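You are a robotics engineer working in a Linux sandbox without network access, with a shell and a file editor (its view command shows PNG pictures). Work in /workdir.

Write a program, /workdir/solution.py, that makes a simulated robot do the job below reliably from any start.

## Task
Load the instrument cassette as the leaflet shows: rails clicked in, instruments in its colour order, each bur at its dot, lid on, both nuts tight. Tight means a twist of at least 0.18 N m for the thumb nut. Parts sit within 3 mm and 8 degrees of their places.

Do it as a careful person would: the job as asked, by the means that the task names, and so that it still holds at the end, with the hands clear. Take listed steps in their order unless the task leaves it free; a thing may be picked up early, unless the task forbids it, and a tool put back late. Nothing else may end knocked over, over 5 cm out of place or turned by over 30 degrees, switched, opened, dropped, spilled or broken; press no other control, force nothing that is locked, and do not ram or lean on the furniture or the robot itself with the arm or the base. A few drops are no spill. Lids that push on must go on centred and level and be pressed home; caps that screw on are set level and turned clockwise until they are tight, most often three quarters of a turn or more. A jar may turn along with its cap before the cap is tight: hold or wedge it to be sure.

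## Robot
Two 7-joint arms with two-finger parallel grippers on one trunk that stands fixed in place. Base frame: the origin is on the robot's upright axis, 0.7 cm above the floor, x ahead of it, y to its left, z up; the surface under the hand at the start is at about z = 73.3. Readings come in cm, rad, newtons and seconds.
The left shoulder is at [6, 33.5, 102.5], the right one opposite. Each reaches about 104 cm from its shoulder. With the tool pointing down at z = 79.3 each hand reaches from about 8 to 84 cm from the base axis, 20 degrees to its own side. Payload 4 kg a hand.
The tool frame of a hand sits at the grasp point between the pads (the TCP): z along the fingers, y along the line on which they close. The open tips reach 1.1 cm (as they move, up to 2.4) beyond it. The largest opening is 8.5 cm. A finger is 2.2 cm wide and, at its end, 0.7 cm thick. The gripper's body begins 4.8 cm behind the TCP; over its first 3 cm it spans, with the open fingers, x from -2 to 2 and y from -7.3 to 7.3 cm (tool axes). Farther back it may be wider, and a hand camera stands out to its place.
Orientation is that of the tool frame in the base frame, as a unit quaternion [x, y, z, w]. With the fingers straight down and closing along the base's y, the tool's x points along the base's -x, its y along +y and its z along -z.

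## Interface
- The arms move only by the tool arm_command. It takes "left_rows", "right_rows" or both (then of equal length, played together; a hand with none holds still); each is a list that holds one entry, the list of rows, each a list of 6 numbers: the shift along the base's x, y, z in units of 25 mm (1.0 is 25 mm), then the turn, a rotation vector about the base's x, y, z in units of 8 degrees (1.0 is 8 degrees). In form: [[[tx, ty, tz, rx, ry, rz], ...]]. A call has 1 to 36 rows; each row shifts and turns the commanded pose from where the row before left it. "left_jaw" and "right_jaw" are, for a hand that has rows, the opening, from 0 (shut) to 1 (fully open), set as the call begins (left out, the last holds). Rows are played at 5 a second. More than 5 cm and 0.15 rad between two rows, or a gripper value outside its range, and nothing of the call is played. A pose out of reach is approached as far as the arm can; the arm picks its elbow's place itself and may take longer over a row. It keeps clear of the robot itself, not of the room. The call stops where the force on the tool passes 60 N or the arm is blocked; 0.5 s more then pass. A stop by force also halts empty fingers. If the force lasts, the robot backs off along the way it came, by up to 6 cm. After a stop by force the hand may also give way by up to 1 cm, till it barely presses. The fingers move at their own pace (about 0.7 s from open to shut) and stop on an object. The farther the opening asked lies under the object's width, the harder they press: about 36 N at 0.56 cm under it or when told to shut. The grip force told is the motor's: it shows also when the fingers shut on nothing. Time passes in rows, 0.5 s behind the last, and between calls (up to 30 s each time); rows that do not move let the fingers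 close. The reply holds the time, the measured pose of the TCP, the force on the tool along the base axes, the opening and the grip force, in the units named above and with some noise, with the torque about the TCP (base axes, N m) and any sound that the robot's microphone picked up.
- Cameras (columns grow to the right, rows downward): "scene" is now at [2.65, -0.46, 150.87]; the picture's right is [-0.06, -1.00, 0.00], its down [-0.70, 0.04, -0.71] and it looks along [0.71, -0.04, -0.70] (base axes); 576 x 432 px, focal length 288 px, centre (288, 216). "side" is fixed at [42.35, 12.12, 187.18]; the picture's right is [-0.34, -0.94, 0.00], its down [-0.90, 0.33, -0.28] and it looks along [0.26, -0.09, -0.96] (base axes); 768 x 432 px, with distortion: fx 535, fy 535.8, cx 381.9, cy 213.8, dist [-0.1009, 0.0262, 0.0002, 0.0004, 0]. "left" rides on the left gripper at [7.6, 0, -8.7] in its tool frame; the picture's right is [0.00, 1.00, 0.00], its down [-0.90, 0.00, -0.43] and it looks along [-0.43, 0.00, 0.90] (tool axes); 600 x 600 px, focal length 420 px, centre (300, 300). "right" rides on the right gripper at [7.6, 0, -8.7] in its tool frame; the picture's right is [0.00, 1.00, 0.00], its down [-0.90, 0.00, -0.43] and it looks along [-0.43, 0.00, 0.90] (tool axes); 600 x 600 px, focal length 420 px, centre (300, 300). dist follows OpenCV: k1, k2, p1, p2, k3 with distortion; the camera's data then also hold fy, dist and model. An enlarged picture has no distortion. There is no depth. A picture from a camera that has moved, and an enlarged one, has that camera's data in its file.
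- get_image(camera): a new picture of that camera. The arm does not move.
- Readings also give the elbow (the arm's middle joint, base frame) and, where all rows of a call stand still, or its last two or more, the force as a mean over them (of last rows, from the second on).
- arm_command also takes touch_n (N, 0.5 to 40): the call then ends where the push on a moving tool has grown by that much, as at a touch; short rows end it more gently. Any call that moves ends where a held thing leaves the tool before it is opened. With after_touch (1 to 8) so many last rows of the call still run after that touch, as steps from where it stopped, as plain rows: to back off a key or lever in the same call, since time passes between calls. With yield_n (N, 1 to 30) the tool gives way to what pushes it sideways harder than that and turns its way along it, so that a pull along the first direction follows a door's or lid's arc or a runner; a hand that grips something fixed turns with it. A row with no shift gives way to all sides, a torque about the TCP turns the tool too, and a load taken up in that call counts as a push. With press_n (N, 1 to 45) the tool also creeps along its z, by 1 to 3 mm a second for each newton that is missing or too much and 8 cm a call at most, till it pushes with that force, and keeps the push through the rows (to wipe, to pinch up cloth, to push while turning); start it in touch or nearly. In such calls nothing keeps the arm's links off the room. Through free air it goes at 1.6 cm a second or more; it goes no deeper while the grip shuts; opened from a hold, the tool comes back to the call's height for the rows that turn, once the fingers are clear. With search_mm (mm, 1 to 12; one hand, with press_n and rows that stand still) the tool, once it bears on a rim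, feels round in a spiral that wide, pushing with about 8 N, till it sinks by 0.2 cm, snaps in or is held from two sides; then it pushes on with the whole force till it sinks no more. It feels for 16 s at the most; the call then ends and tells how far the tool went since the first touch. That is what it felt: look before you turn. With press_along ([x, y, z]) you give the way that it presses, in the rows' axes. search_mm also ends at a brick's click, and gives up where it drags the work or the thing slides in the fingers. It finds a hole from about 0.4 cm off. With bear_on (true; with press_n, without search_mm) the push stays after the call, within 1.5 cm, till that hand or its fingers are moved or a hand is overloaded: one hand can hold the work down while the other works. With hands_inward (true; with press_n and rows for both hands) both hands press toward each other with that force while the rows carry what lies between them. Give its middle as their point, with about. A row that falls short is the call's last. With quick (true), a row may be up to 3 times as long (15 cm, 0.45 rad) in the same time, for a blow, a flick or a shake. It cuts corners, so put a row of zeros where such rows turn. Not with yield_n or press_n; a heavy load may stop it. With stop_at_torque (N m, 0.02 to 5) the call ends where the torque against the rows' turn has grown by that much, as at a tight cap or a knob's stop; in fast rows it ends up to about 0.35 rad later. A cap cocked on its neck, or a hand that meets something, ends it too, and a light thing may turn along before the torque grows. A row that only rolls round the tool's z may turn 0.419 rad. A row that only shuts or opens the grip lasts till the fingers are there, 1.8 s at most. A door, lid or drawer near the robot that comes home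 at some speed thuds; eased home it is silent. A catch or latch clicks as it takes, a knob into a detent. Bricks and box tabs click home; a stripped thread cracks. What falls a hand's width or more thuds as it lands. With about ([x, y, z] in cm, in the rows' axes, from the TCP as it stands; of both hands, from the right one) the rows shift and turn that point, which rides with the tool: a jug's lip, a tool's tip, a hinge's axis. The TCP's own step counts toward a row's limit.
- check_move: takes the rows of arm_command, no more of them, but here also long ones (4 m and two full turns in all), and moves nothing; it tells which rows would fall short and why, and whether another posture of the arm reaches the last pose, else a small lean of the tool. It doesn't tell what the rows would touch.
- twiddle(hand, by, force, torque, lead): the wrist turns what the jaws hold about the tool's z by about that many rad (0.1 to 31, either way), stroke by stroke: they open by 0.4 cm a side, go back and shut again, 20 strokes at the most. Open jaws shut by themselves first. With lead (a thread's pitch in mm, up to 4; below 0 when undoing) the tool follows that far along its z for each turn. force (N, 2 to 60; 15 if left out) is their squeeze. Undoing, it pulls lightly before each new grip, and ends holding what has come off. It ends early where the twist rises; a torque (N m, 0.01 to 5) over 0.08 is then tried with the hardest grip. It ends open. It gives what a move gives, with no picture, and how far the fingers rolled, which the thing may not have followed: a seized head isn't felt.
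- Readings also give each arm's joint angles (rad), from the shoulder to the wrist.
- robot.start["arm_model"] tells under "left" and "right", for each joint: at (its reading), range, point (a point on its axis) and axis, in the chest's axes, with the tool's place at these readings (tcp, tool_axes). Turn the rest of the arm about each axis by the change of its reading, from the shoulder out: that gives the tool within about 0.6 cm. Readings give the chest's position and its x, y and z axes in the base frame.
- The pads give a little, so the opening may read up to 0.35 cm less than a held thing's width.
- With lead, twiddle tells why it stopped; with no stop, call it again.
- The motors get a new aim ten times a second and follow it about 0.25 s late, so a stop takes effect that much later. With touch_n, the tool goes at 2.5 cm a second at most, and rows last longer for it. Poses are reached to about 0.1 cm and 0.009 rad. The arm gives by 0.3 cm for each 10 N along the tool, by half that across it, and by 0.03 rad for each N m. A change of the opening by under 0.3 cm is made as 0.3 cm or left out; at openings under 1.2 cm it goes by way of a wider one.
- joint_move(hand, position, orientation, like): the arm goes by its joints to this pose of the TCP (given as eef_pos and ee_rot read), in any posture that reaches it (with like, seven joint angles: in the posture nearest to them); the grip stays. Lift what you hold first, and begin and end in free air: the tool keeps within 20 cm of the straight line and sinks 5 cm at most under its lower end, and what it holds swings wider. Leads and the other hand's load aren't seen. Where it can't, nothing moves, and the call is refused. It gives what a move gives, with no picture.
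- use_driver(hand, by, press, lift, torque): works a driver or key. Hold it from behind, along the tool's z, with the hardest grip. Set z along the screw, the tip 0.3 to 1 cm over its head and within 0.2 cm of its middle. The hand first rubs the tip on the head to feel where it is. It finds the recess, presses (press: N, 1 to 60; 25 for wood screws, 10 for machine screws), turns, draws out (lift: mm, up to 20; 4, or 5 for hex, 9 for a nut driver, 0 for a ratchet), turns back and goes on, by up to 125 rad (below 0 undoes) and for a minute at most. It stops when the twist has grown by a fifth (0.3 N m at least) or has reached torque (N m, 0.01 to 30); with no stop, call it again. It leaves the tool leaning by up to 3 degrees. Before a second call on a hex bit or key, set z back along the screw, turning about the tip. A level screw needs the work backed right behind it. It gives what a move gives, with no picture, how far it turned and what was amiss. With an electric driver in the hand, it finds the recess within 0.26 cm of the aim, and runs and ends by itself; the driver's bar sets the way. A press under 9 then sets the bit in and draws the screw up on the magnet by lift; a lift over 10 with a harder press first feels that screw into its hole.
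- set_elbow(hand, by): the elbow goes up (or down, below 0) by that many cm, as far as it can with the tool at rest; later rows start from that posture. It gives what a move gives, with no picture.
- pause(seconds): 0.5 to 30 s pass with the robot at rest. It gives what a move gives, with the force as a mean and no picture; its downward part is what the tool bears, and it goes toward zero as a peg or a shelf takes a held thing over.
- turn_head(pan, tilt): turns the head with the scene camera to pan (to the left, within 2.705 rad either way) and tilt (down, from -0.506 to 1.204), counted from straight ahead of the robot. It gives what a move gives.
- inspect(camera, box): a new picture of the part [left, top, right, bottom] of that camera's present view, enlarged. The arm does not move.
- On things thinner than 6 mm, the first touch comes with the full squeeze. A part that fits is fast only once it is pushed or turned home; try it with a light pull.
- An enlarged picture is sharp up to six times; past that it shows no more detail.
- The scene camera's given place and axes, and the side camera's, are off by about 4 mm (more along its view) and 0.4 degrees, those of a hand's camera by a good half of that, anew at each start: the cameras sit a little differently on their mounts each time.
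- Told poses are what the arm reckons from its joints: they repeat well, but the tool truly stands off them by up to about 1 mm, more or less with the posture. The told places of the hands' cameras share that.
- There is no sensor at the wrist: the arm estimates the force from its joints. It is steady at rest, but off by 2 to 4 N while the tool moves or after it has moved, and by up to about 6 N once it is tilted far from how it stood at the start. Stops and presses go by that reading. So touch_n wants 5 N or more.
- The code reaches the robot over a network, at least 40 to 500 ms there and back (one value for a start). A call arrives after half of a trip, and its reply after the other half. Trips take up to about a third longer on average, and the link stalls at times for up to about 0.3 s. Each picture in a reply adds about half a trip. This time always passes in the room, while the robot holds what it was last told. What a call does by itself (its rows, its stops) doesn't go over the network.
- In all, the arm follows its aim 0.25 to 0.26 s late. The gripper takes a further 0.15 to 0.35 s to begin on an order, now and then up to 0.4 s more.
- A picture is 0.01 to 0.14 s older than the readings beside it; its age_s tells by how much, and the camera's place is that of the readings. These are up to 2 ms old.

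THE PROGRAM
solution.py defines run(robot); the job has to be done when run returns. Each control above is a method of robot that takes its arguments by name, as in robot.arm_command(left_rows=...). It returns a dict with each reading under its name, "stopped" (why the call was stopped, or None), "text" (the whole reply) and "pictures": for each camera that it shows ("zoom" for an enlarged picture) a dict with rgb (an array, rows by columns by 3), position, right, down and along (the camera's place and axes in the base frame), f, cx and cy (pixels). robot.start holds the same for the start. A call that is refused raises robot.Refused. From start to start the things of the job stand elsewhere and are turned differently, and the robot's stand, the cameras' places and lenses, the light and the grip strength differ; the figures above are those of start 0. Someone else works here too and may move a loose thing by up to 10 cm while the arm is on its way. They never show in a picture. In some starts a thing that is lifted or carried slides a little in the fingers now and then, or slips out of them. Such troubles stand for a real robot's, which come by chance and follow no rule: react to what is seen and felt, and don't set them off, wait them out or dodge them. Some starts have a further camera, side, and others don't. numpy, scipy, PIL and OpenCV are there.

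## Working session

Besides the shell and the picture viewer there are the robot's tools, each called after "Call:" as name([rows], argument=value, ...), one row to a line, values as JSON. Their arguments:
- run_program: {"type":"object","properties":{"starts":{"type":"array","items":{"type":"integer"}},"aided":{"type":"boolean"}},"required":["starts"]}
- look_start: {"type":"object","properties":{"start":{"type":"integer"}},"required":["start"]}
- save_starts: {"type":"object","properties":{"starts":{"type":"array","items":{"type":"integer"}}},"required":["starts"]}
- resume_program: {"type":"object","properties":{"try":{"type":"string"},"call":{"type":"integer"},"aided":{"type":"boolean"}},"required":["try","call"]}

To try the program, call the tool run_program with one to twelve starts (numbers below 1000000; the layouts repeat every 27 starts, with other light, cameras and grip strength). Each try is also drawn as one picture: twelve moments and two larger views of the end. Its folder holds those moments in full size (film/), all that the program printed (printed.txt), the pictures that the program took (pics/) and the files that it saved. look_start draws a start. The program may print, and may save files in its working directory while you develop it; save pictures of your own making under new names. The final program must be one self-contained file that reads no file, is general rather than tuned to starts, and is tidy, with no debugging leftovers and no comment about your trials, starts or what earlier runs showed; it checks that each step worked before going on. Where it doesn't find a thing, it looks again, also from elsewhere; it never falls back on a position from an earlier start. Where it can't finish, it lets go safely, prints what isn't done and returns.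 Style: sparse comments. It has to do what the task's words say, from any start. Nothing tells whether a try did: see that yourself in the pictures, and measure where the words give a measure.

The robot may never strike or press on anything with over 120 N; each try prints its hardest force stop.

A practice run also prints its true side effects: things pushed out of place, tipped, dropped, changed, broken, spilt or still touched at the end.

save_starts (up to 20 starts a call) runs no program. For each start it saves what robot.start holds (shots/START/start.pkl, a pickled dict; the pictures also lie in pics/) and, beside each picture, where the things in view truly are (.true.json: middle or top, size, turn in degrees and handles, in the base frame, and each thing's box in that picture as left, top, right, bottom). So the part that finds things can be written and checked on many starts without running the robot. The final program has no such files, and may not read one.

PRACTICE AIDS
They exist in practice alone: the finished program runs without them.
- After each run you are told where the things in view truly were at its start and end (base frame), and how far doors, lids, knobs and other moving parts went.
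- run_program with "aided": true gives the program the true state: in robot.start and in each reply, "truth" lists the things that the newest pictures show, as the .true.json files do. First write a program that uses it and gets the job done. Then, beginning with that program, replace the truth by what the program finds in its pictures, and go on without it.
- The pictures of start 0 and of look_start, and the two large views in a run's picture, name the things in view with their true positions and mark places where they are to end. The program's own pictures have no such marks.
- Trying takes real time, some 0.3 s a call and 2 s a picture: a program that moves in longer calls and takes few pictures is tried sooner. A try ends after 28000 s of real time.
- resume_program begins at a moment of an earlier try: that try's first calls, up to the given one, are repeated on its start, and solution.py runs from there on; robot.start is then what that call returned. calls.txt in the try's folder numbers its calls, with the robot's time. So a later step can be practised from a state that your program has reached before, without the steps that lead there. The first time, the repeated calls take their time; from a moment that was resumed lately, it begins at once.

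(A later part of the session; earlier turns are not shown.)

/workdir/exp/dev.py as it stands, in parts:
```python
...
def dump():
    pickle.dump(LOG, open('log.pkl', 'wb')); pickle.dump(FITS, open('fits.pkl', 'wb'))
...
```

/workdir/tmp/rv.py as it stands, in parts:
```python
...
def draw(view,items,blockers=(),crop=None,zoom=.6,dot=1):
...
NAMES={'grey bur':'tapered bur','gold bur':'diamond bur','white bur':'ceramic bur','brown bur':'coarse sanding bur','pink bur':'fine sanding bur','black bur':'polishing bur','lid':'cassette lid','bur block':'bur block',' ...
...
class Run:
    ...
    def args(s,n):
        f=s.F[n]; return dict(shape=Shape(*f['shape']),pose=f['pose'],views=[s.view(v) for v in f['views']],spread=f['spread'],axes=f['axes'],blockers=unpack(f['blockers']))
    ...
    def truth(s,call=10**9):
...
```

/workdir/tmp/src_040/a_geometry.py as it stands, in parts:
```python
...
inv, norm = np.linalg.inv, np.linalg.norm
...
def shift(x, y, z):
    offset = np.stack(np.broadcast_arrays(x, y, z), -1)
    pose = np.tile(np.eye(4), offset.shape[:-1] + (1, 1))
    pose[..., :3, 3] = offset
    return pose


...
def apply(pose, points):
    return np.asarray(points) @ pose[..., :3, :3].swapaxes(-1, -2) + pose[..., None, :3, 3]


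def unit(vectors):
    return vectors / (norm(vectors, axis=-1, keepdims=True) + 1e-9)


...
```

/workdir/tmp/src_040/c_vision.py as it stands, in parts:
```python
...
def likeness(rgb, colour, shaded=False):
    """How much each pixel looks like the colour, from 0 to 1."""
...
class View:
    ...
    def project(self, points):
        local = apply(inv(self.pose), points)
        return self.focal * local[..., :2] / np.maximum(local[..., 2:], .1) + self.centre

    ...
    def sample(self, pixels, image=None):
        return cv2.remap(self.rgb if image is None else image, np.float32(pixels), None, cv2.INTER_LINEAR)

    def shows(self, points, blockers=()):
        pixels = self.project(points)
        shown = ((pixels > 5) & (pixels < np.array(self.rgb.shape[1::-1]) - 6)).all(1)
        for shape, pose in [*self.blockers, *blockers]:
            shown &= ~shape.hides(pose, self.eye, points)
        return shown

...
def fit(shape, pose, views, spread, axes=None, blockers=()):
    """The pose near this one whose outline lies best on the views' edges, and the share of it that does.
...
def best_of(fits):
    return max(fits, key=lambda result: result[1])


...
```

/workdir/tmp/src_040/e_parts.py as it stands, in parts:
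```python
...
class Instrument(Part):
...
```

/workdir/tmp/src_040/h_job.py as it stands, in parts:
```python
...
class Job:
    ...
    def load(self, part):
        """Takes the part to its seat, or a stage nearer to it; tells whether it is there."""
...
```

```bash
cd /workdir && awk '/> load orange/{p=1} /> load purple/{exit} p' runs/040_start39/out.txt | sed 's/  */ /g' | grep 'fit\|offset \[\|#' | cut -c1-150 | head -50; cat > tmp/t2.py <<'E'
exec(open('tmp/rv.py').read())
R=Run('040_start39')
ns=[n for n,f in enumerate(R.F) if 'shape' in f and f['shape'][0][0]=='orange' and f['call']>130]
print([(n,R.F[n]['call'],round(float(R.F[n]['out'][1]),2)) for n in ns])
ims=R.ims(ns[0],520,.8)+R.ims(ns[-3],520,.8)+R.ims(ns[-1],520,.8)
cv2.imwrite('tmp/o.png',np.vstack([np.hstack(ims[0::2]),np.hstack(ims[1::2])]))
E
python3 tmp/t2.py
```

```text
 #119 182s r rows=9 jaw=1.00 [ 57.72 -26.89 87.55] F [ 1.1 1.6 -0.5] w 8.51 0.0 
 < offset [28.18,-0.35,9.54] 0.0s
 ~fit364 orange [V55] [<55.09 -32.00 74.12 |-0.0 -0.2 -88.1>,0.96]
 #122 184s r rows=5 jaw=1.00 [ 58.83 -28.19 87.23] F [-0.8 0.5 -1.2] w 8.51 0.0 
 < offset [28.63,-0.86,8.92] 0.0s
 ~fit365 orange [V56] [<55.05 -30.58 74.56 |-0.0 -0.6 -88.2>,0.82]
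 #124 186s r rows=6 [ 47.82 -28.56 87.27] F [-1.2 1.9 0.7] w 8.51 0.1 
 < offset [27.24,-0.36,9.02] 0.0s
 ~fit366 orange [V56,V57] [<55.05 -30.25 75.17 |0.0 0.1 -88.1>,0.76]
 ~fit367 orange [V56,V57] [<55.04 -30.18 75.18 |-0.0 -0.1 -88.0>,0.76]
 < offset [26.84,0.19,8.82] 0.0s
 #126 189s l rows=10 jaw=1.00 [50.67 20.09 89.21] F [-0.6 0.2 -1.6] w 8.51 0.0 
 #127 192s r rows=11 jaw=0.41 [ 55.01 -30.19 79.69] F [ 0.7 0.1 -0.5] w 3.51 0.0 
 ~fit368 orange [V58] [<55.05 -30.52 75.18 |0.0 0.1 91.8>,0.84]
 #129 194s r rows=5 jaw=0.24 [ 55.07 -30.54 78.7 ] F [-0.5 -0.7 -0.2] w 2.04 0.0 
 #130 196s r rows=7 touch_n=8 [ 55.02 -30.5 77.04] F [0.9 1.1 0.6] w 2.04 0.0 
 #131 197s r rows=3 jaw=0.00 [ 55.03 -30.5 77.06] F [1.1 0.8 0.8] w 0.96 38.6 
 #132 199s r rows=6 [ 55.1 -30.5 78.66] F [-0.3 -0.2 -1.3] w 0.96 38.4 
 #134 203s r rows=16 [59.86 -3.71 78.96] F [-0.4 1.3 -0.5] w 0.96 38.7 rel 0.05 -0.01 2.07 |-0.2 0.0 -0.1
 ~fit372 orange [V61,V63] [<59.93 -3.99 77.13 |-1.1 -0.2 100.9>,0.80]
 ~fit373 orange [V61,V63] [<59.99 -4.27 77.13 |-0.0 1.5 100.8>,0.81]
 ~fit374 orange [V61,V63] [<60.00 -4.38 77.15 |0.1 -0.2 100.7>,0.81]
 #139 205s r rows=4 [59.79 -3.22 78.55] F [-0.5 1.2 -0.4] w 0.96 38.7 rel 0.02 -0.03 1.71 |-0.1 -0.1 -0.0
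 #140 206s r rows=3 [59.79 -3.23 78.2 ] F [-0.1 1.2 0.5] w 0.96 38.7 rel 0.01 -0.02 1.36 |-0.1 -0.1 -0.0
 #141 209s r rows=8 [59.74 -3.22 77.41] F [-2.7 -0.6 1.8] w 0.96 38.8 rel 0.03 0.02 0.57 |-0.1 -0.1 -0.0
 #142 211s r rows=7 [59.79 -3.24 76.86] F [-2.4 -0.2 3.9] w 0.96 39.4 rel -0.01 -0.02 0.02 |-0.1 0.2 -0.2
 #143 213s r rows=12 touch_n=25 [59.79 -3.17 76.33] F [0.2 0.6 1.7] w 0.96 38.7 rel 0.07 -0.04 -0.51 |-0.1 -0.1 -0.0 stopped in row 10 (right hand): t
 #144 215s r rows=3 jaw=0.16 [59.73 -3.25 76.33] F [-2.5 1.8 0.4] w 1.33 0.1 
 #145 217s r rows=6 [59.8 -3.29 78.26] F [-0.2 -0.4 -0.2] w 1.33 0.1 
 #146 218s r rows=6 [59.75 -3.18 83.76] F [-0.9 -0.9 -1.5] w 1.33 0.0 
 ~fit377 orange [V65,V67] [<59.84 -3.85 75.30 |-0.1 0.7 100.8>,0.87]
 ~fit378 orange [V65,V67] [<59.86 -3.78 75.00 |0.0 0.0 101.0>,0.83]
 < offset [0.10,0.42,0.72] 0.0s
 #151 221s r rows=5 jaw=0.00 [59.79 -3.88 79.11] F [-0.8 1.2 0.4] w 0.0 28.2 
 #152 222s r rows=6 [59.88 -3.81 77.94] F [-2.5 -1.6 3.2] w 0.0 29.2 
 #153 225s r rows=12 touch_n=25 [59.99 -3.75 77.97] F [ 0.3 -0.4 2.8] w 0.0 28.4 stopped in row 9 (right hand): the force on the tool changed by as mu
 #154 227s r rows=6 [59.78 -3.75 83.63] F [-0.6 1. -1.5] w 0.0 28.0 
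 ~fit381 orange [V69,V71] [<59.88 -3.81 74.95 |0.6 0.2 100.8>,0.84]
 ~fit382 orange [V69,V71] [<59.89 -3.81 74.98 |0.1 -0.1 100.6>,0.85]
 < offset [0.05,0.01,0.63] 0.0s
[(372, 138, 0.8), (373, 138, 0.81), (374, 138, 0.81), (377, 150, 0.87), (378, 150, 0.83), (381, 158, 0.84), (382, 158, 0.85), (760, 608, 0.78), (761, 608, 0.78)]
```

View /workdir/tmp/o.png

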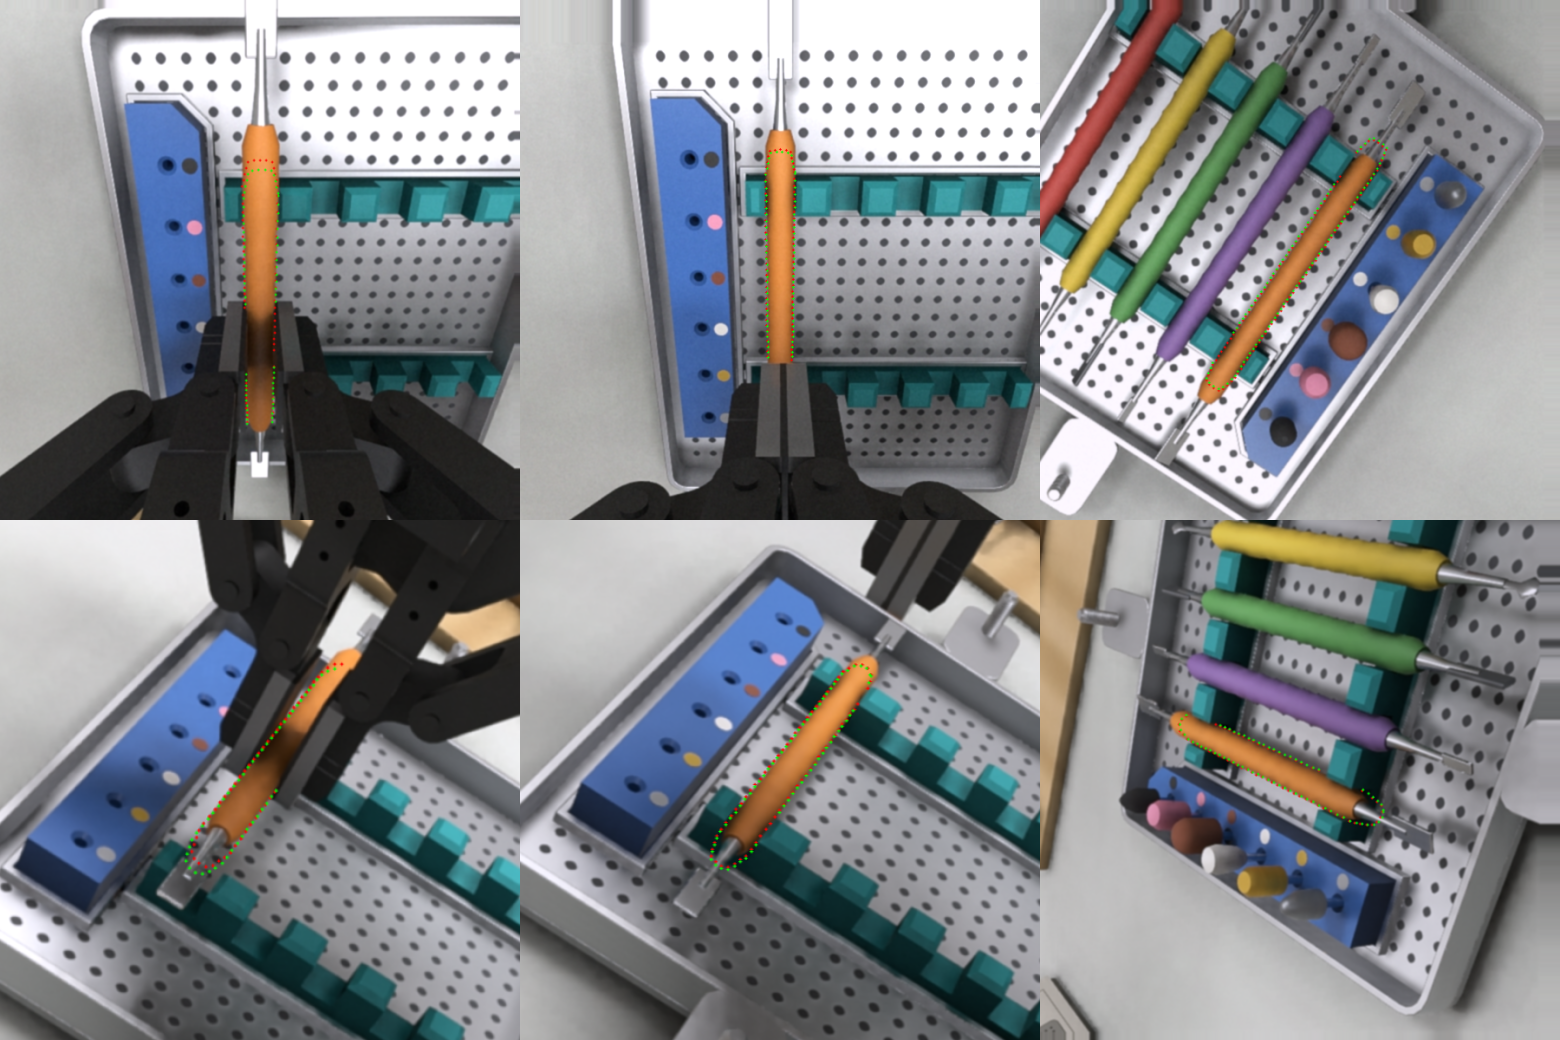

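```bash
cd /workdir && cat > tmp/t3.py <<'E'
exec(open('tmp/rv.py').read())
INS=('orange','purple','green','yellow','red')
def slide(shape,pose,views,blockers):
    xs=np.arange(-160,161)*.05; half=shape.halves[0,0]
    pts=apply(pose,np.c_[xs,0*xs,0*xs]); ev=0
    for v in views:
        like=likeness(v.sample([v.project(pts)]),shape.pieces[0][0],shaded=True)[0]
        ev=ev+(like-.5)*v.shows(pts,blockers)
    offs=np.arange(-40,41)*.05
    sc=np.array([ev[abs(xs-o)<half].sum() for o in offs])-abs(offs)*.1
    return offs[sc.argmax()]
out=[]
for name in sys.argv[1:]:
    R=Run(name)
    for n,f in enumerate(R.F):
        if 'shape' not in f or f['shape'][0][0] not in INS: continue
        kind={(.2,.1,.2,1.5,4,1.5):'grip',(.1,.1,.25,1.5,1.5,.5):'check',Instrument.spread:'guess'}.get(tuple(f['spread']))
        if not kind or len(f['views'])<2 and kind=='guess' or f['out'][1]<.6: continue
        if kind=='guess' and R.F[n-1]['call']==f['call']: continue
        a=R.args(n); p0,s0=f['out']; sh=a['shape']
        row=[name[-2:],n,kind,sh.pieces[0][0],s0,slide(sh,p0,a['views'],a['blockers'])]
        for d in (0,.7,-1.3):
            st=a['pose']@shift(d,0,0)
            p,s=best_of(fit(sh,st@shift(x,0,0),a['views'],(.3,)+tuple(f['spread'][1:]),None if a['axes'] is None else a['axes'],a['blockers']) for x in (0,-.9,.9))
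            row+=[(inv(p0)@p)[0,3],s]
        out.append(row)
pickle.dump(out,open(f'tmp/t3_{sys.argv[1]}.pkl','wb'))
E
time (python3 tmp/t3.py $(ls runs | grep -E '^040' | head -6) &  python3 tmp/t3.py $(ls runs | grep -E '^040' | tail -6); wait)
cat > tmp/t4.py <<'E'
import pickle,glob,numpy as np
rows=sum((pickle.load(open(f,'rb')) for f in glob.glob('tmp/t3_040*.pkl')),[])
for k in ('guess','grip','check'):
    A=np.array([r[4:] for r in rows if r[2]==k],float); print(k,len(A),'share',np.percentile(A[:,0],[1,10,50]).round(2),'slide',np.percentile(abs(A[:,1]),[50,90,99]).round(2),'multi',np.percentile(abs(A[:,2::2]),[50,90,99]).round(2))
    for r in rows:
        if r[2]==k and max(abs(np.array([r[5],r[6],r[8],r[10]])))>.2: print('  ',*r[:2],r[3],*('%.2f'%x for x in r[4:]))
E
python3 tmp/t4.py | head -70
```

```text
guess 63 share [0.85 0.94 0.99] slide [0.   0.   0.58] multi [0.01 0.03 0.55]
   39 366 orange 0.76 1.35 1.39 0.92 1.46 0.96 -0.44 0.73
grip 62 share [0.83 0.9  0.94] slide [0.05 0.35 0.66] multi [0.01 0.07 0.74]
   39 372 orange 0.80 -0.90 -0.96 0.94 -0.46 0.83 -0.99 0.91
   39 390 purple 0.86 -0.25 0.00 0.90 -0.02 0.89 0.00 0.93
   39 409 green 0.85 -0.35 0.26 0.89 -0.02 0.87 0.03 0.86
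   52 444 red 0.94 -0.40 -0.06 0.92 0.01 0.94 -0.08 0.91
   58 393 orange 0.91 -0.35 -0.01 0.92 0.04 0.95 -0.01 0.95
   58 441 red 0.93 -0.50 -0.11 0.90 -0.09 0.93 -0.03 0.94
   59 478 green 0.90 -0.35 -0.06 0.93 -0.05 0.89 -0.70 0.92
   62 457 yellow 0.95 -0.35 -0.02 0.90 0.00 0.93 0.02 0.93
   62 469 red 0.92 -0.45 0.01 0.92 0.02 0.93 -0.04 0.94
   68 430 purple 0.92 -0.30 0.02 0.90 -0.06 0.91 -0.06 0.90
   68 442 green 0.92 -0.40 -0.10 0.89 -0.17 0.88 -0.10 0.91
check 121 share [0.85 0.87 0.94] slide [0.05 0.15 0.63] multi [0.01 0.04 0.62]
   39 377 orange 0.87 -0.55 -0.62 0.97 -0.59 0.96 -0.61 0.98
   39 381 orange 0.84 -1.00 -0.63 0.97 -0.65 0.93 -0.63 0.96
   39 393 purple 0.86 -0.40 -0.33 0.88 -0.15 0.86 -0.17 0.89
   39 760 orange 0.78 -0.65 -0.61 0.95 -0.59 0.94 -0.61 0.94
   56 440 orange 0.98 -0.25 0.01 0.96 -0.00 0.97 -0.02 0.97
   58 408 purple 0.92 -0.30 -0.09 0.93 0.01 0.91 0.02 0.92
   59 481 green 0.86 -0.35 -0.08 0.87 -0.09 0.88 -0.09 0.88
   61 853 purple 0.91 -0.10 -0.75 0.86 -0.04 0.89 -0.01 0.88
   68 433 purple 0.87 -0.35 -0.09 0.87 -0.07 0.87 -0.07 0.88
   68 769 green 0.90 -0.15 -0.44 0.84 -0.07 0.87 -0.05 0.83
real	1m57.783s
user	3m7.238s
sys	0m1.561s
```

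```bash
cd /workdir && cat > tmp/t3.py <<'E'
exec(open('tmp/rv.py').read())
INS=('orange','purple','green','yellow','red')
xs=np.arange(-400,401)*.02
def prof(shape,pose,v,blockers,r):
    side=unit(apply(inv(pose),[v.eye])[0]*(0,1,1))
    pts=apply(pose,np.c_[xs,0*xs,0*xs]+r*side)
    return (likeness(v.sample([v.project(pts)]),shape.pieces[0][0],shaded=True)[0]-.5)*v.shows(pts,blockers)
out=[]
for name in sys.argv[1:]:
    R=Run(name)
    for n,f in enumerate(R.F):
        if 'shape' not in f or f['shape'][0][0] not in INS: continue
        kind={(.2,.1,.2,1.5,4,1.5):'grip',(.1,.1,.25,1.5,1.5,.5):'check',Instrument.spread:'guess'}.get(tuple(f['spread']))
        if not kind or len(f['views'])<2 and kind=='guess' or f['out'][1]<.6: continue
        if kind=='guess' and R.F[n-1]['call']==f['call']: continue
        a=R.args(n); p0,s0=f['out']; sh=a['shape']; col=sh.pieces[0][0]
        T=R.truth(f['call']); tr=(np.array(T[NAMES[col+' instrument']][0]['centre'])-T['instrument cassette'][0]['centre'])@a['pose'][:3,0]
        out.append(dict(run=name,n=n,kind=kind,col=col,share=s0,fit=(inv(a['pose'])@p0)[0,3],truth=tr,prof={r:[prof(sh,p0,v,a['blockers'],r) for v in a['views']] for r in (.3,.4,.5)},ray=[unit(apply(inv(p0),[v.eye])[0]) for v in a['views']]))
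pickle.dump(out,open(f'tmp/t3_{sys.argv[1][:3]}.pkl','wb'))
E
rm tmp/t3_*.pkl; time (python3 tmp/t3.py $(ls runs | grep -E '^040') &  python3 tmp/t3.py $(ls runs | grep -E '^018'); wait)
cat > tmp/t4.py <<'E'
import pickle,glob,numpy as np
np.set_printoptions(precision=2,suppress=True,linewidth=200)
xs=np.arange(-400,401)*.02
rows=sum((pickle.load(open(f,'rb')) for f in glob.glob('tmp/t3_0*.pkl')),[])
def end(p,s):
    q=p[::s][400:]; 
    if (q[240:300]==0).any(): return np.nan
    return xs[400:][np.cumsum(q).argmax()]
for col in ('orange','purple','green','yellow','red'):
    L=[(end(p,1)+end(p,-1))/2 for r in rows if r['col']==col and r['kind']=='guess' for p in r['prof'][.4]]
    C=[r for r in rows if r['col']==col and r['kind']=='check']
    o=f"{col} half {np.nanmedian(L):.2f}±{np.nanstd(L):.2f} fit-truth {np.median([r['fit']-r['truth'] for r in C]):.2f} rms {np.sqrt(np.mean([(r['fit']-r['truth'])**2 for r in C])):.3f}"
    for rad in (.3,.4,.5):
        offs=np.arange(-100,101)*.02; half=np.nanmedian(L)
        e=np.array([r['fit']+offs[((abs(xs-offs[:,None])<half)@sum(r['prof'][rad])-.1*abs(offs)).argmax()]-r['truth'] for r in C])
        o+=f" | r{rad} {e.mean():.2f} rms {np.sqrt((e**2).mean()):.3f} max {abs(e).max():.2f}"
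    print(o)
E
python3 tmp/t4.py | head -70
```

```text
orange half 5.45±0.71 fit-truth 0.00 rms 0.179 | r0.3 0.00 rms 0.070 max 0.38 | r0.4 0.03 rms 0.086 max 0.48 | r0.5 0.05 rms 0.110 max 0.58
purple half 5.49±0.01 fit-truth 0.02 rms 0.051 | r0.3 0.00 rms 0.053 max 0.12 | r0.4 0.02 rms 0.058 max 0.12 | r0.5 0.04 rms 0.068 max 0.13
green half 5.47±0.01 fit-truth 0.02 rms 0.057 | r0.3 0.01 rms 0.046 max 0.11 | r0.4 0.03 rms 0.052 max 0.13 | r0.5 0.04 rms 0.062 max 0.13
yellow half 5.46±0.01 fit-truth 0.02 rms 0.049 | r0.3 0.01 rms 0.046 max 0.11 | r0.4 0.03 rms 0.063 max 0.14 | r0.5 0.05 rms 0.080 max 0.20
red half 5.46±0.01 fit-truth 0.01 rms 0.047 | r0.3 0.00 rms 0.046 max 0.11 | r0.4 0.02 rms 0.050 max 0.11 | r0.5 0.03 rms 0.059 max 0.11
real	0m35.944s
user	0m45.994s
sys	0m2.154s
```

```bash
cd /workdir && cat > tmp/t5.py <<'E'
exec(open('tmp/rv.py').read())
xs=np.arange(-400,401)*.02
rows=sum((pickle.load(open(f,'rb')) for f in glob.glob('tmp/t3_0*.pkl')),[])
bad=[]
for r in rows:
    for k,p in enumerate(r['prof'][.3]):
        m=(p[abs(xs)<5.2]<0).mean()
        if m>.02: bad.append((m,r['run'],r['n'],r['col'],r['kind'],k))
bad.sort(reverse=True); print(len(bad),len(rows)); 
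import collections; print(collections.Counter((b[3],b[4]) for b in bad))
ims=[]
for b in [b for b in bad if b[3]=='orange'][:8]:
    R=Run(b[1]); a=R.args(b[2]); v=a['views'][b[5]]; p=R.F[b[2]]['out'][0]
    side=unit(apply(inv(p),[v.eye])[0]*(0,1,1)); x=np.linspace(-5,5,6)
    hsv=cv2.cvtColor(v.sample([v.project(apply(p,np.c_[x,0*x,0*x]+.3*side))]),cv2.COLOR_RGB2HSV)[0]
    print('%.2f'%b[0],*b[1:],hsv[:,0].round(),hsv[:,1],hsv[:,2].round(1)); ims.append(draw(v,[(a['shape'],p)],a['blockers'],380,.5,0))
cv2.imwrite('tmp/o.png',np.vstack([np.hstack(ims[:4]),np.hstack(ims[4:])]))
E
python3 tmp/t5.py
```

```text
27 448
Counter({('orange', 'grip'): 6, ('orange', 'guess'): 5, ('red', 'grip'): 5, ('orange', 'check'): 5, ('yellow', 'grip'): 4, ('yellow', 'guess'): 1, ('green', 'grip'): 1})
0.62 040_start52 390 orange guess 0 [33. 33. 32. 30. 29. 28.] [0.52 0.49 0.51 0.52 0.55 0.64] [1.1 1.1 1.1 1.1 1.1 1.1]
0.57 040_start68 403 orange guess 0 [26. 28. 30. 30. 29. 30.] [0.71 0.6  0.51 0.49 0.51 0.58] [0.7 1.1 1.1 1.1 1.1 1.1]
0.53 040_start39 366 orange guess 0 [334.  28.  30.  31.  32.  32.] [0.03 0.64 0.56 0.53 0.51 0.53] [0.6 1.1 1.1 1.1 1.1 1.1]
0.17 040_start62 415 orange guess 0 [29. 29. 29. 30. 30. 30.] [0.64 0.54 0.52 0.54 0.53 0.58] [1.1 1.1 1.1 1.1 1.1 1.1]
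0.15 040_start39 372 orange grip 0 [ 27.  26.  25.  22.  24. 230.] [0.65 0.67 0.68 0.43 0.6  0.05] [1.3 1.2 1.  0.3 0.8 1. ]
0.14 018_start42 415 orange grip 0 [26. 26. 25. 22. 25. 27.] [0.63 0.67 0.62 0.54 0.63 0.64] [1.3 1.1 0.6 0.4 1.2 1.3]
0.12 040_start68 409 orange grip 0 [27. 26. 25. 23. 24. 25.] [0.63 0.67 0.67 0.47 0.62 0.64] [1.3 1.1 0.8 0.3 0.8 1. ]
0.11 040_start39 366 orange guess 1 [351.  27.  27.  28.  28.  28.] [0.02 0.66 0.63 0.64 0.62 0.61] [0.7 1.1 1.1 1.1 1.1 1.2]
```

View /workdir/tmp/o.png

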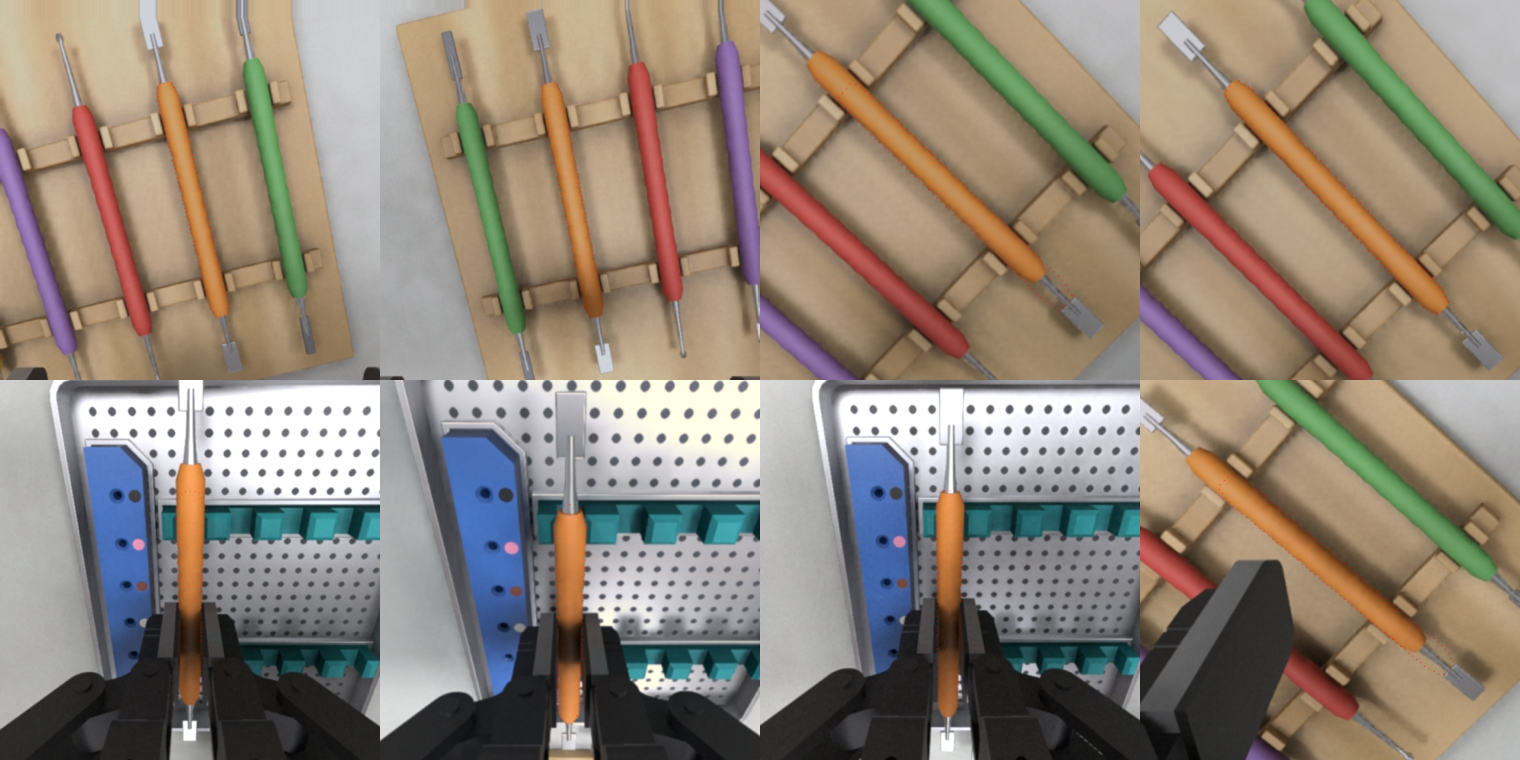

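```bash
cd /workdir; cat build.sh; wc -l src/*; cat src/c_vision.py
```

```text
#!/bin/sh
# ./build.sh            -> dev build of the real run();  ./build.sh exp/x.py -> dev build with experiment's run();  ./build.sh final
cd /workdir
if [ "$1" = final ]; then cat src/[a-z]_*.py > solution.py
else (cat src/[a-z]_*.py exp/dev.py $1; echo; echo 'run = guarded(run)') > solution.py; fi
python3 -c "compile(open('solution.py').read(),'solution.py','exec')"
cd /tmp && mkdir -p lint && cp /workdir/solution.py lint/ && cd lint && python3 /workdir/tmp/lint.py; [ -f out.txt ] && cat out.txt && rm out.txt; true
  133 src/a_geometry.py
   86 src/b_shapes.py
  302 src/c_vision.py
  266 src/d_arm.py
  193 src/e_parts.py
  397 src/f_cell.py
  152 src/g_plan.py
  351 src/h_job.py
 1880 total


# ---------------------------------------------------------------- vision

# Bounds of hue, saturation and value, once the table top has been scaled to white. Gold has a second set for its glint.
COLOURS = {
    'teal': (170, 196, .35, 1, .1, 2), 'blue': (208, 232, .3, 1, .15, 2), 'green': (95, 130, .22, 1, .15, 2),
    'purple': (255, 295, .18, 1, .2, 2), 'red': (-8, 7, .42, 1, .3, 2), 'orange': (19, 30, .57, 1, .55, 2),
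    'yellow': (43, 56, .48, 1, .45, 2), 'pink': (322, 352, .22, .6, .4, 2),
    'gold': [(37, 50, .55, 1, .35, 2), (46, 62, .33, 1, .9, 2)],
    'brown': (6, 19, .38, .75, .2, .9), 'wood': (24, 40, .2, .65, .25, 2), 'black': (-99, 459, 0, .4, 0, .38),
    'grey': (-99, 459, 0, .3, .4, 1), 'white': (-99, 459, 0, .16, .8, 2), 'steel': (-99, 459, 0, .3, .15, 2),
    'any': (-99, 459, 0, 1, 0, 2), 'mark': (-99, 459, 0, 1, 0, 2),
}
RANDOM = np.random.default_rng(0)


def likeness(rgb, colour, shaded=False):
    """How much each pixel looks like the colour, from 0 to 1."""
    hsv, like = cv2.cvtColor(rgb, cv2.COLOR_RGB2HSV), 0
    for low, high in np.float32(COLOURS[colour]).reshape(-1, 3, 2).swapaxes(1, 2):
        low[2] *= not shaded
        off = hsv - (low + high) / 2
        off[..., 0] = (off[..., 0] + 180) % 360 - 180
        like = np.clip((1 + ((high - low) / 2 - abs(off)) / np.float32([4, .08, .12])).min(-1), like, 1)
    return like * (rgb[..., 0] > 0)


def table_colour(picture):
    pixels = picture['rgb'][::4, ::4].reshape(-1, 3).astype(float)
    return np.median(pixels[(np.ptp(pixels, axis=1) < .2 * pixels.max(1)) & (pixels.max(1) > 90)], axis=0)


class View:
    """A picture with its camera, and the shapes that may stand in the way."""

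    def __init__(self, picture, white, blockers=()):
        axes = np.transpose([picture[key] for key in ('right', 'down', 'along')])
        self.pose = frame(Rotation.from_matrix(axes), picture['position'])
        self.focal, self.centre = picture['f'], np.array([picture['cx'], picture['cy']]) - .5
        self.rgb = cv2.GaussianBlur(np.float32((picture['rgb'] + 1.) / white), (0, 0), .8)
        self.rgb /= np.clip(np.percentile(self.rgb[::8, ::8].max(2), 65), .7, 1.3)
        self.blockers = list(blockers)

    @property
    def eye(self):
        return self.pose[:3, 3]

    def project(self, points):
        local = apply(inv(self.pose), points)
        return self.focal * local[..., :2] / np.maximum(local[..., 2:], .1) + self.centre

    def scale(self, point):
        """Pixels per cm at that point."""
        return self.focal / norm(point - self.eye)

    def sample(self, pixels, image=None):
        return cv2.remap(self.rgb if image is None else image, np.float32(pixels), None, cv2.INTER_LINEAR)

    def shows(self, points, blockers=()):
        pixels = self.project(points)
        shown = ((pixels > 5) & (pixels < np.array(self.rgb.shape[1::-1]) - 6)).all(1)
        for shape, pose in [*self.blockers, *blockers]:
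            shown &= ~shape.hides(pose, self.eye, points)
        return shown

    def without(self, things):
        """A copy in which the hands and these shapes are blacked out."""
        view = copy.copy(self)
        view.rgb = self.rgb.copy()
        for shape, pose in [*self.blockers, *things]:
            for _, corners in shape.pieces:
                if apply(inv(self.pose) @ pose, corners)[:, 2].min() > 3:
                    cv2.fillConvexPoly(view.rgb, cv2.convexHull(np.int32(self.project(apply(pose, corners)))), 0)
        return view

    def moved(self, motion):
        view = copy.copy(self)
        view.pose, view.blockers = motion @ self.pose, [(shape, motion @ pose) for shape, pose in self.blockers]
        return view

    def flatten(self, plane, reach, scale):
        """The picture laid on the plane: rows run along its x, columns along its y, from -reach on."""
        steps = np.array([[0, 1 / scale, -reach], [1 / scale, 0, -reach], [0, 0, 0], [0, 0, 1]])
        lens = np.array([[self.focal, 0, self.centre[0], 0], [0, self.focal, self.centre[1], 0], [0, 0, 1, 0]])
        return cv2.warpPerspective(self.rgb, lens @ inv(self.pose) @ plane @ steps, (int(2 * reach * scale),) * 2,
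                                   flags=cv2.WARP_INVERSE_MAP | cv2.INTER_LINEAR)

    def footprint(self, height):
        """The level frame at which the camera looks, and about how far around it the picture goes."""
        ray = self.pose[:3, :3] @ [*(np.array(self.rgb.shape[1::-1]) / 2 - self.centre) / self.focal, 1]
        depth = (height - self.eye[2]) / ray[2]
        return shift(*self.eye + depth * ray), .62 * depth * self.rgb.shape[1] / self.focal

    def outline(self, shape, pose, blockers):
        """Visible points on the shape's outline, with their outward normals and colours."""
        body = np.zeros(self.rgb.shape[:2], np.uint8)
        spacing = max(3, shape.radius * self.scale(pose[:3, 3]) / 40)
        parts = []
        for colour, corners in shape.pieces:
            if colour:
                corners = apply(pose, corners)
                pixels = self.project(corners)
                ring = cv2.convexHull(np.float32(pixels), returnPoints=False)[:, 0]
                cv2.fillConvexPoly(body, np.int32(pixels[ring].round()), 1)
                ring = np.r_[ring, ring[0]]
                steps = np.diff(pixels[ring], axis=0)
                run = np.r_[0, np.cumsum(norm(steps, axis=1))]
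                ticks = np.arange(0, .999 * run[-1], max(spacing, run[-1] / 500))
                parts.append((np.transpose([np.interp(ticks, run, c) for c in corners[ring].T]),
                              unit(steps[np.searchsorted(run, ticks, 'right') - 1])[:, ::-1] * (1, -1),
                              [colour] * len(ticks)))
        points, normals, colours = map(np.concatenate, zip(*parts))
        outermost = self.sample([self.project(points) + 2.5 * normals], body)[0] == 0
        keep = np.where(colours == 'mark', ~shape.hides(pose, self.eye, points), outermost) & self.shows(points, blockers)
        return points[keep], normals[keep], colours[keep]

    def tint(self, point, radius):
        """The median colour around a point."""
        around = np.transpose(every(*[np.linspace(-.7, .7, 7) * radius * self.scale(point)] * 2))
        return np.median(self.sample([self.project([point]) + around]), axis=1, keepdims=True)

    def edges(self, points, normals, colours, span):
        """Along each normal: edges with the colour on their inside, and the same less if it goes on outside."""
        lines = self.project(points)[:, None] + np.arange(-span, span + 1)[:, None] * normals[:, None]
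        aside = 1.5 * normals[:, None, ::-1] * (1, -1)
        left, right = self.sample(lines + aside), self.sample(lines - aside)
        rgb = (left + right + self.sample(lines)) / 3
        across, along = norm(np.gradient(rgb, axis=1), axis=2), norm(left - right, axis=2) / 3
        strength = np.maximum(across - .7 * along - .004, 0) / (across + .02)
        strength *= across >= ndimage.maximum_filter1d(across, 3)
        like = np.zeros_like(strength)
        for colour in set(colours):
            own = colours == colour
            like[own] = likeness(rgb[own], 'steel' if colour in ('grey', 'white') else colour, shaded=True)
        strength *= .1 + .9 * np.maximum(np.roll(like, 2, 1), np.roll(like, 5, 1))
        return strength, strength * (1 - .6 * np.roll(like, -3, 1))


def fit(shape, pose, views, spread, axes=None, blockers=()):
    """The pose near this one whose outline lies best on the views' edges, and the share of it that does.

    spread holds the likely shifts along, and turns about, the axes of a frame (the shape's own if none).
    """
    axes = pose @ shift(*shape.middle) if axes is None else axes
    spread, best, share = np.array(spread, float), np.zeros(6), 0

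    def motion(step):
        return axes @ nudge(step * spread) @ inv(axes)

    for width in (1, .3, .08):
        moves = [motion(best + .01 * step) @ inv(motion(best)) for step in np.eye(6)]
        seen = [(view, *view.outline(shape, motion(best) @ pose, blockers)) for view in views]
        seen = [entry for entry in seen if len(entry[1]) > 5]
        if not seen:
            return pose, 0
        slopes = np.float32(np.hstack([
            [((view.project(apply(move, points)) - view.project(points)) * normals).sum(1) * 100 for move in moves]
            for view, points, normals, _ in seen]))
        sway = norm(slopes, axis=0) * width
        span = int(min(3 * sway.max(), 150)) + 10
        found, merit = map(np.vstack, zip(*(view.edges(*outline, span) for view, *outline in seen)))
        merit[:, :6] = merit[:, -6:] = 0
        starts = np.int32(np.arange(len(merit)) * merit.shape[1])

        def look_up(table, steps):
            return table.take(starts + np.clip(np.float32(steps) @ slopes + span + .5, 0, 2 * span).astype(np.int32))

        cloud = np.vstack([np.zeros(6), RANDOM.normal(size=(int(600 + 2400 * width), 6)) * width])
        for generation in range(7):
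            blur = int(max(3, .5 * np.median(sway) * .7 ** generation)) | 1
            table = ndimage.uniform_filter1d(ndimage.maximum_filter1d(merit, blur), blur)
            score = look_up(table, cloud).mean(1) - .003 * ((best + cloud) ** 2).sum(1)
            elite = cloud[np.argsort(-score)[:50]]
            a, b, c = elite[RANDOM.integers(50, size=(3, 450))]
            cloud = np.vstack([elite, a + (b - c) * RANDOM.uniform(.1, .7, (450, 1))])
        best = best + elite[0]
        slack = int(max(1.5, .04 * seen[0][0].scale(pose[:3, 3])) + .5)
        share = np.minimum(look_up(ndimage.maximum_filter1d(found, 2 * slack + 1), elite[:1]) / .3, 1).mean()
    return motion(best) @ pose, share


def best_of(fits):
    return max(fits, key=lambda result: result[1])


def find_dots(view, plane, reach):
    """Round dark dots on the plane, as points in space."""
    scale = 20
    grey = cv2.GaussianBlur(np.log(view.flatten(plane, reach, scale).mean(2) + .05), (0, 0), .09 * scale)
    gx, gy = np.gradient(grey)
    (xx, xy), yy = np.gradient(gx), np.gradient(gy, axis=1)
    mean, skew = (xx + yy) / 2, np.hypot((xx - yy) / 2, xy)
    i, j = np.nonzero((mean == ndimage.maximum_filter(mean, 9)) & (mean > .01) & (skew < .25 * mean))
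    places = np.c_[i - gx[i, j] / xx[i, j], j - gy[i, j] / yy[i, j]] / scale - reach
    return apply(plane, np.c_[places, 0 * i])


def fit_grid(view, pose, height, reach=13):
    """The pose of a thing that bears the dot grid at that height, or None.

    Of the ways in which the grid covers the dots equally well, the one nearest to the given pose is taken.
    """
    plane = pose @ shift(0, 0, height)
    dots = find_dots(view, plane, reach)
    places = apply(inv(plane), dots) @ [1, 1j, 0]
    pairs = cKDTree(dots).query_pairs(1.2 * DOT_PITCH, output_type='ndarray')
    links = places[pairs[:, 0]] - places[pairs[:, 1]]
    if len(links) < 25:
        return None
    way = np.exp(1j * np.angle((links ** 4).sum()) / 4)
    even = (abs(np.angle((links / way) ** 4)) < .5) & (abs(abs(links) / np.median(abs(links)) - 1) < .1)
    dots = dots[np.unique(pairs[even])]
    if len(dots) < 25:
        return None
    pixels = view.project(dots)
    dots = view.eye + (dots - view.eye) * DOT_PITCH / abs(links[even]).mean()
    crowd = cKDTree(dots).query_ball_point(dots, 2.5, return_length=True)
    seed = dots[np.argmax(crowd - norm(dots - plane[:3, 3], axis=1))]
    start = lattice = shift(*seed - plane[:3, 3]) @ plane @ turn('z', np.angle(way, deg=True))
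    for radius, slack in ((2.5, .2), (5, .2), (9, .15), (22, .12), (22, .05)):
        eye, local = apply(inv(lattice), [view.eye]), apply(inv(lattice), dots)
        local = eye + (local - eye) * eye[:, 2:] / (eye - local)[:, 2:]
        cells = np.round(local / DOT_PITCH)
        used = (norm(local - cells * DOT_PITCH, axis=1) < slack) & (norm(local, axis=1) < radius)

        def errors(step):
            seen = view.project(apply(start @ nudge(step), cells[used] * DOT_PITCH))
            return np.r_[(seen - pixels[used]).ravel(), step * (.1, .1, .5, .5, .5, .1)]

        lattice = start @ nudge(least_squares(errors, np.zeros(6), loss='soft_l1', f_scale=.3).x)
    if used.sum() < 25:
        return None
    quarter, i, j = every((0, 90, 180, 270), np.arange(-12.5, 13), np.arange(-12.5, 13))
    options = lattice @ shift(i * DOT_PITCH, j * DOT_PITCH, -height) @ turn('z', quarter)
    halves = np.where(quarter[:, None] % 180, DOT_COUNT[::-1], DOT_COUNT) / 2
    covered = (abs(cells[used, None, :2] - np.c_[i, j]) < halves).all(2).sum(0)
    distance, angle = apart(options, pose)
    return options[np.argmax(covered - np.minimum(2 * distance, 1.5) - .3 * distance - .05 * angle)]


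def spot_patches(view, shape, height):
    """Level frames on the patches that have about the shape's colour and size, x along their length."""
    scale, colour = 8, shape.pieces[0][0]
    size = np.ptp(np.vstack([points for c, points in shape.pieces if c == colour]), axis=0).max()
    plane, reach = view.footprint(height)
    mask = np.uint8(likeness(view.flatten(plane, reach, scale), colour) > .5)
    mask = cv2.morphologyEx(cv2.medianBlur(mask, 3), cv2.MORPH_OPEN, np.ones((3, 3)))
    spots = []
    for contour in cv2.findContours(mask, cv2.RETR_EXTERNAL, cv2.CHAIN_APPROX_SIMPLE)[0]:
        (y, x), sides, angle = cv2.minAreaRect(contour)
        length, width = max(sides) / scale, min(sides) / scale
        if .65 * size < length < size + 3 and .5 < width < 4.5:
            yaw = (90 if sides[0] > sides[1] else 0) - angle
            spots.append(plane @ shift(x / scale - reach, y / scale - reach, 0) @ turn('z', yaw))
    return spots


def spot_burs(view, shape, height):
    """Level frames on what looks most like this bur lying down, x from its shank to its head."""
    scale, colour, radius = 16, shape.pieces[0][0], shape.halves[0, 0] - .03
    plane, reach = view.footprint(height)
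    spots = []
    for yaw in np.arange(0, 180, 7.5):
        turned = plane @ turn('z', yaw)
        flat = view.flatten(turned, reach, scale)
        along, across = (np.sqrt(cv2.transform(cv2.Sobel(flat, -1, *order, scale=1 / 8) ** 2, np.ones((1, 3))))
                         for order in ((0, 1), (1, 0)))
        sides = cv2.blur(cv2.dilate(np.maximum(across - along - .004, 0) / (across + .03), np.ones((1, 3))), (1, 17))
        ends = cv2.blur(cv2.dilate(np.maximum(along - .4 * across - .004, 0) / (along + .03), np.ones((5, 1))), (5, 1))
        body = cv2.blur(likeness(flat, colour), (9, 15))

        def at(image, x, y):
            return np.roll(image, (-round(x * scale), -round(y * scale)), (0, 1))

        for way in (1, -1):
            score = at(body, .9 * way, 0) ** 3 * (1 - .7 * at(sides, -2.6 * way, 0))
            for side in (1, -1):
                shank = at(sides, -.4 * way, .15 * side) * at(sides, -1.1 * way, .15 * side)
                head = at(ends, .2 * way, .3 * side) * at(ends, 1.65 * way, .15 * side)
                score *= at(sides, .9 * way, radius * side) * np.sqrt((shank + .01) * (head + .02))
            for _ in range(3):
                i, j = np.unravel_index(score.argmax(), score.shape)
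                spots.append((score[i, j], turned @ shift(i / scale - reach, j / scale - reach, 0)
                              @ turn('z', 90 - 90 * way)))
                score[max(i - scale, 0):i + scale, max(j - scale, 0):j + scale] = 0
    least, best = max(.0002, .1 * max(score for score, _ in spots)), []
    for score, spot in sorted(spots, key=lambda entry: -entry[0]):
        if score > least and len(best) < 8 and all(np.greater(apart(spot, other), (1, 60)).any() for other in best):
            best.append(spot)
    return best


def spot_upright(view, shape, board):
    """Poses at which this bur may stand at the board's rack: in its six holes, and where its colour stands out."""
    poses = board @ shift(*every(RACK_X + .3 * np.arange(-7, 8), .3 * np.arange(-46, 47), .8))
    heads = view.project(apply(poses, shape.centres[:1])).reshape(15, -1, 2)
    like = likeness(view.sample(heads), shape.pieces[0][0])
    score = ndimage.gaussian_filter(like, 1) - ndimage.gaussian_filter(like, (1, 4))
    likely = (score == ndimage.maximum_filter(score, 7)) & (score > .2)
    likely[7, 11::14] = True
    return poses[likely.ravel()]
```

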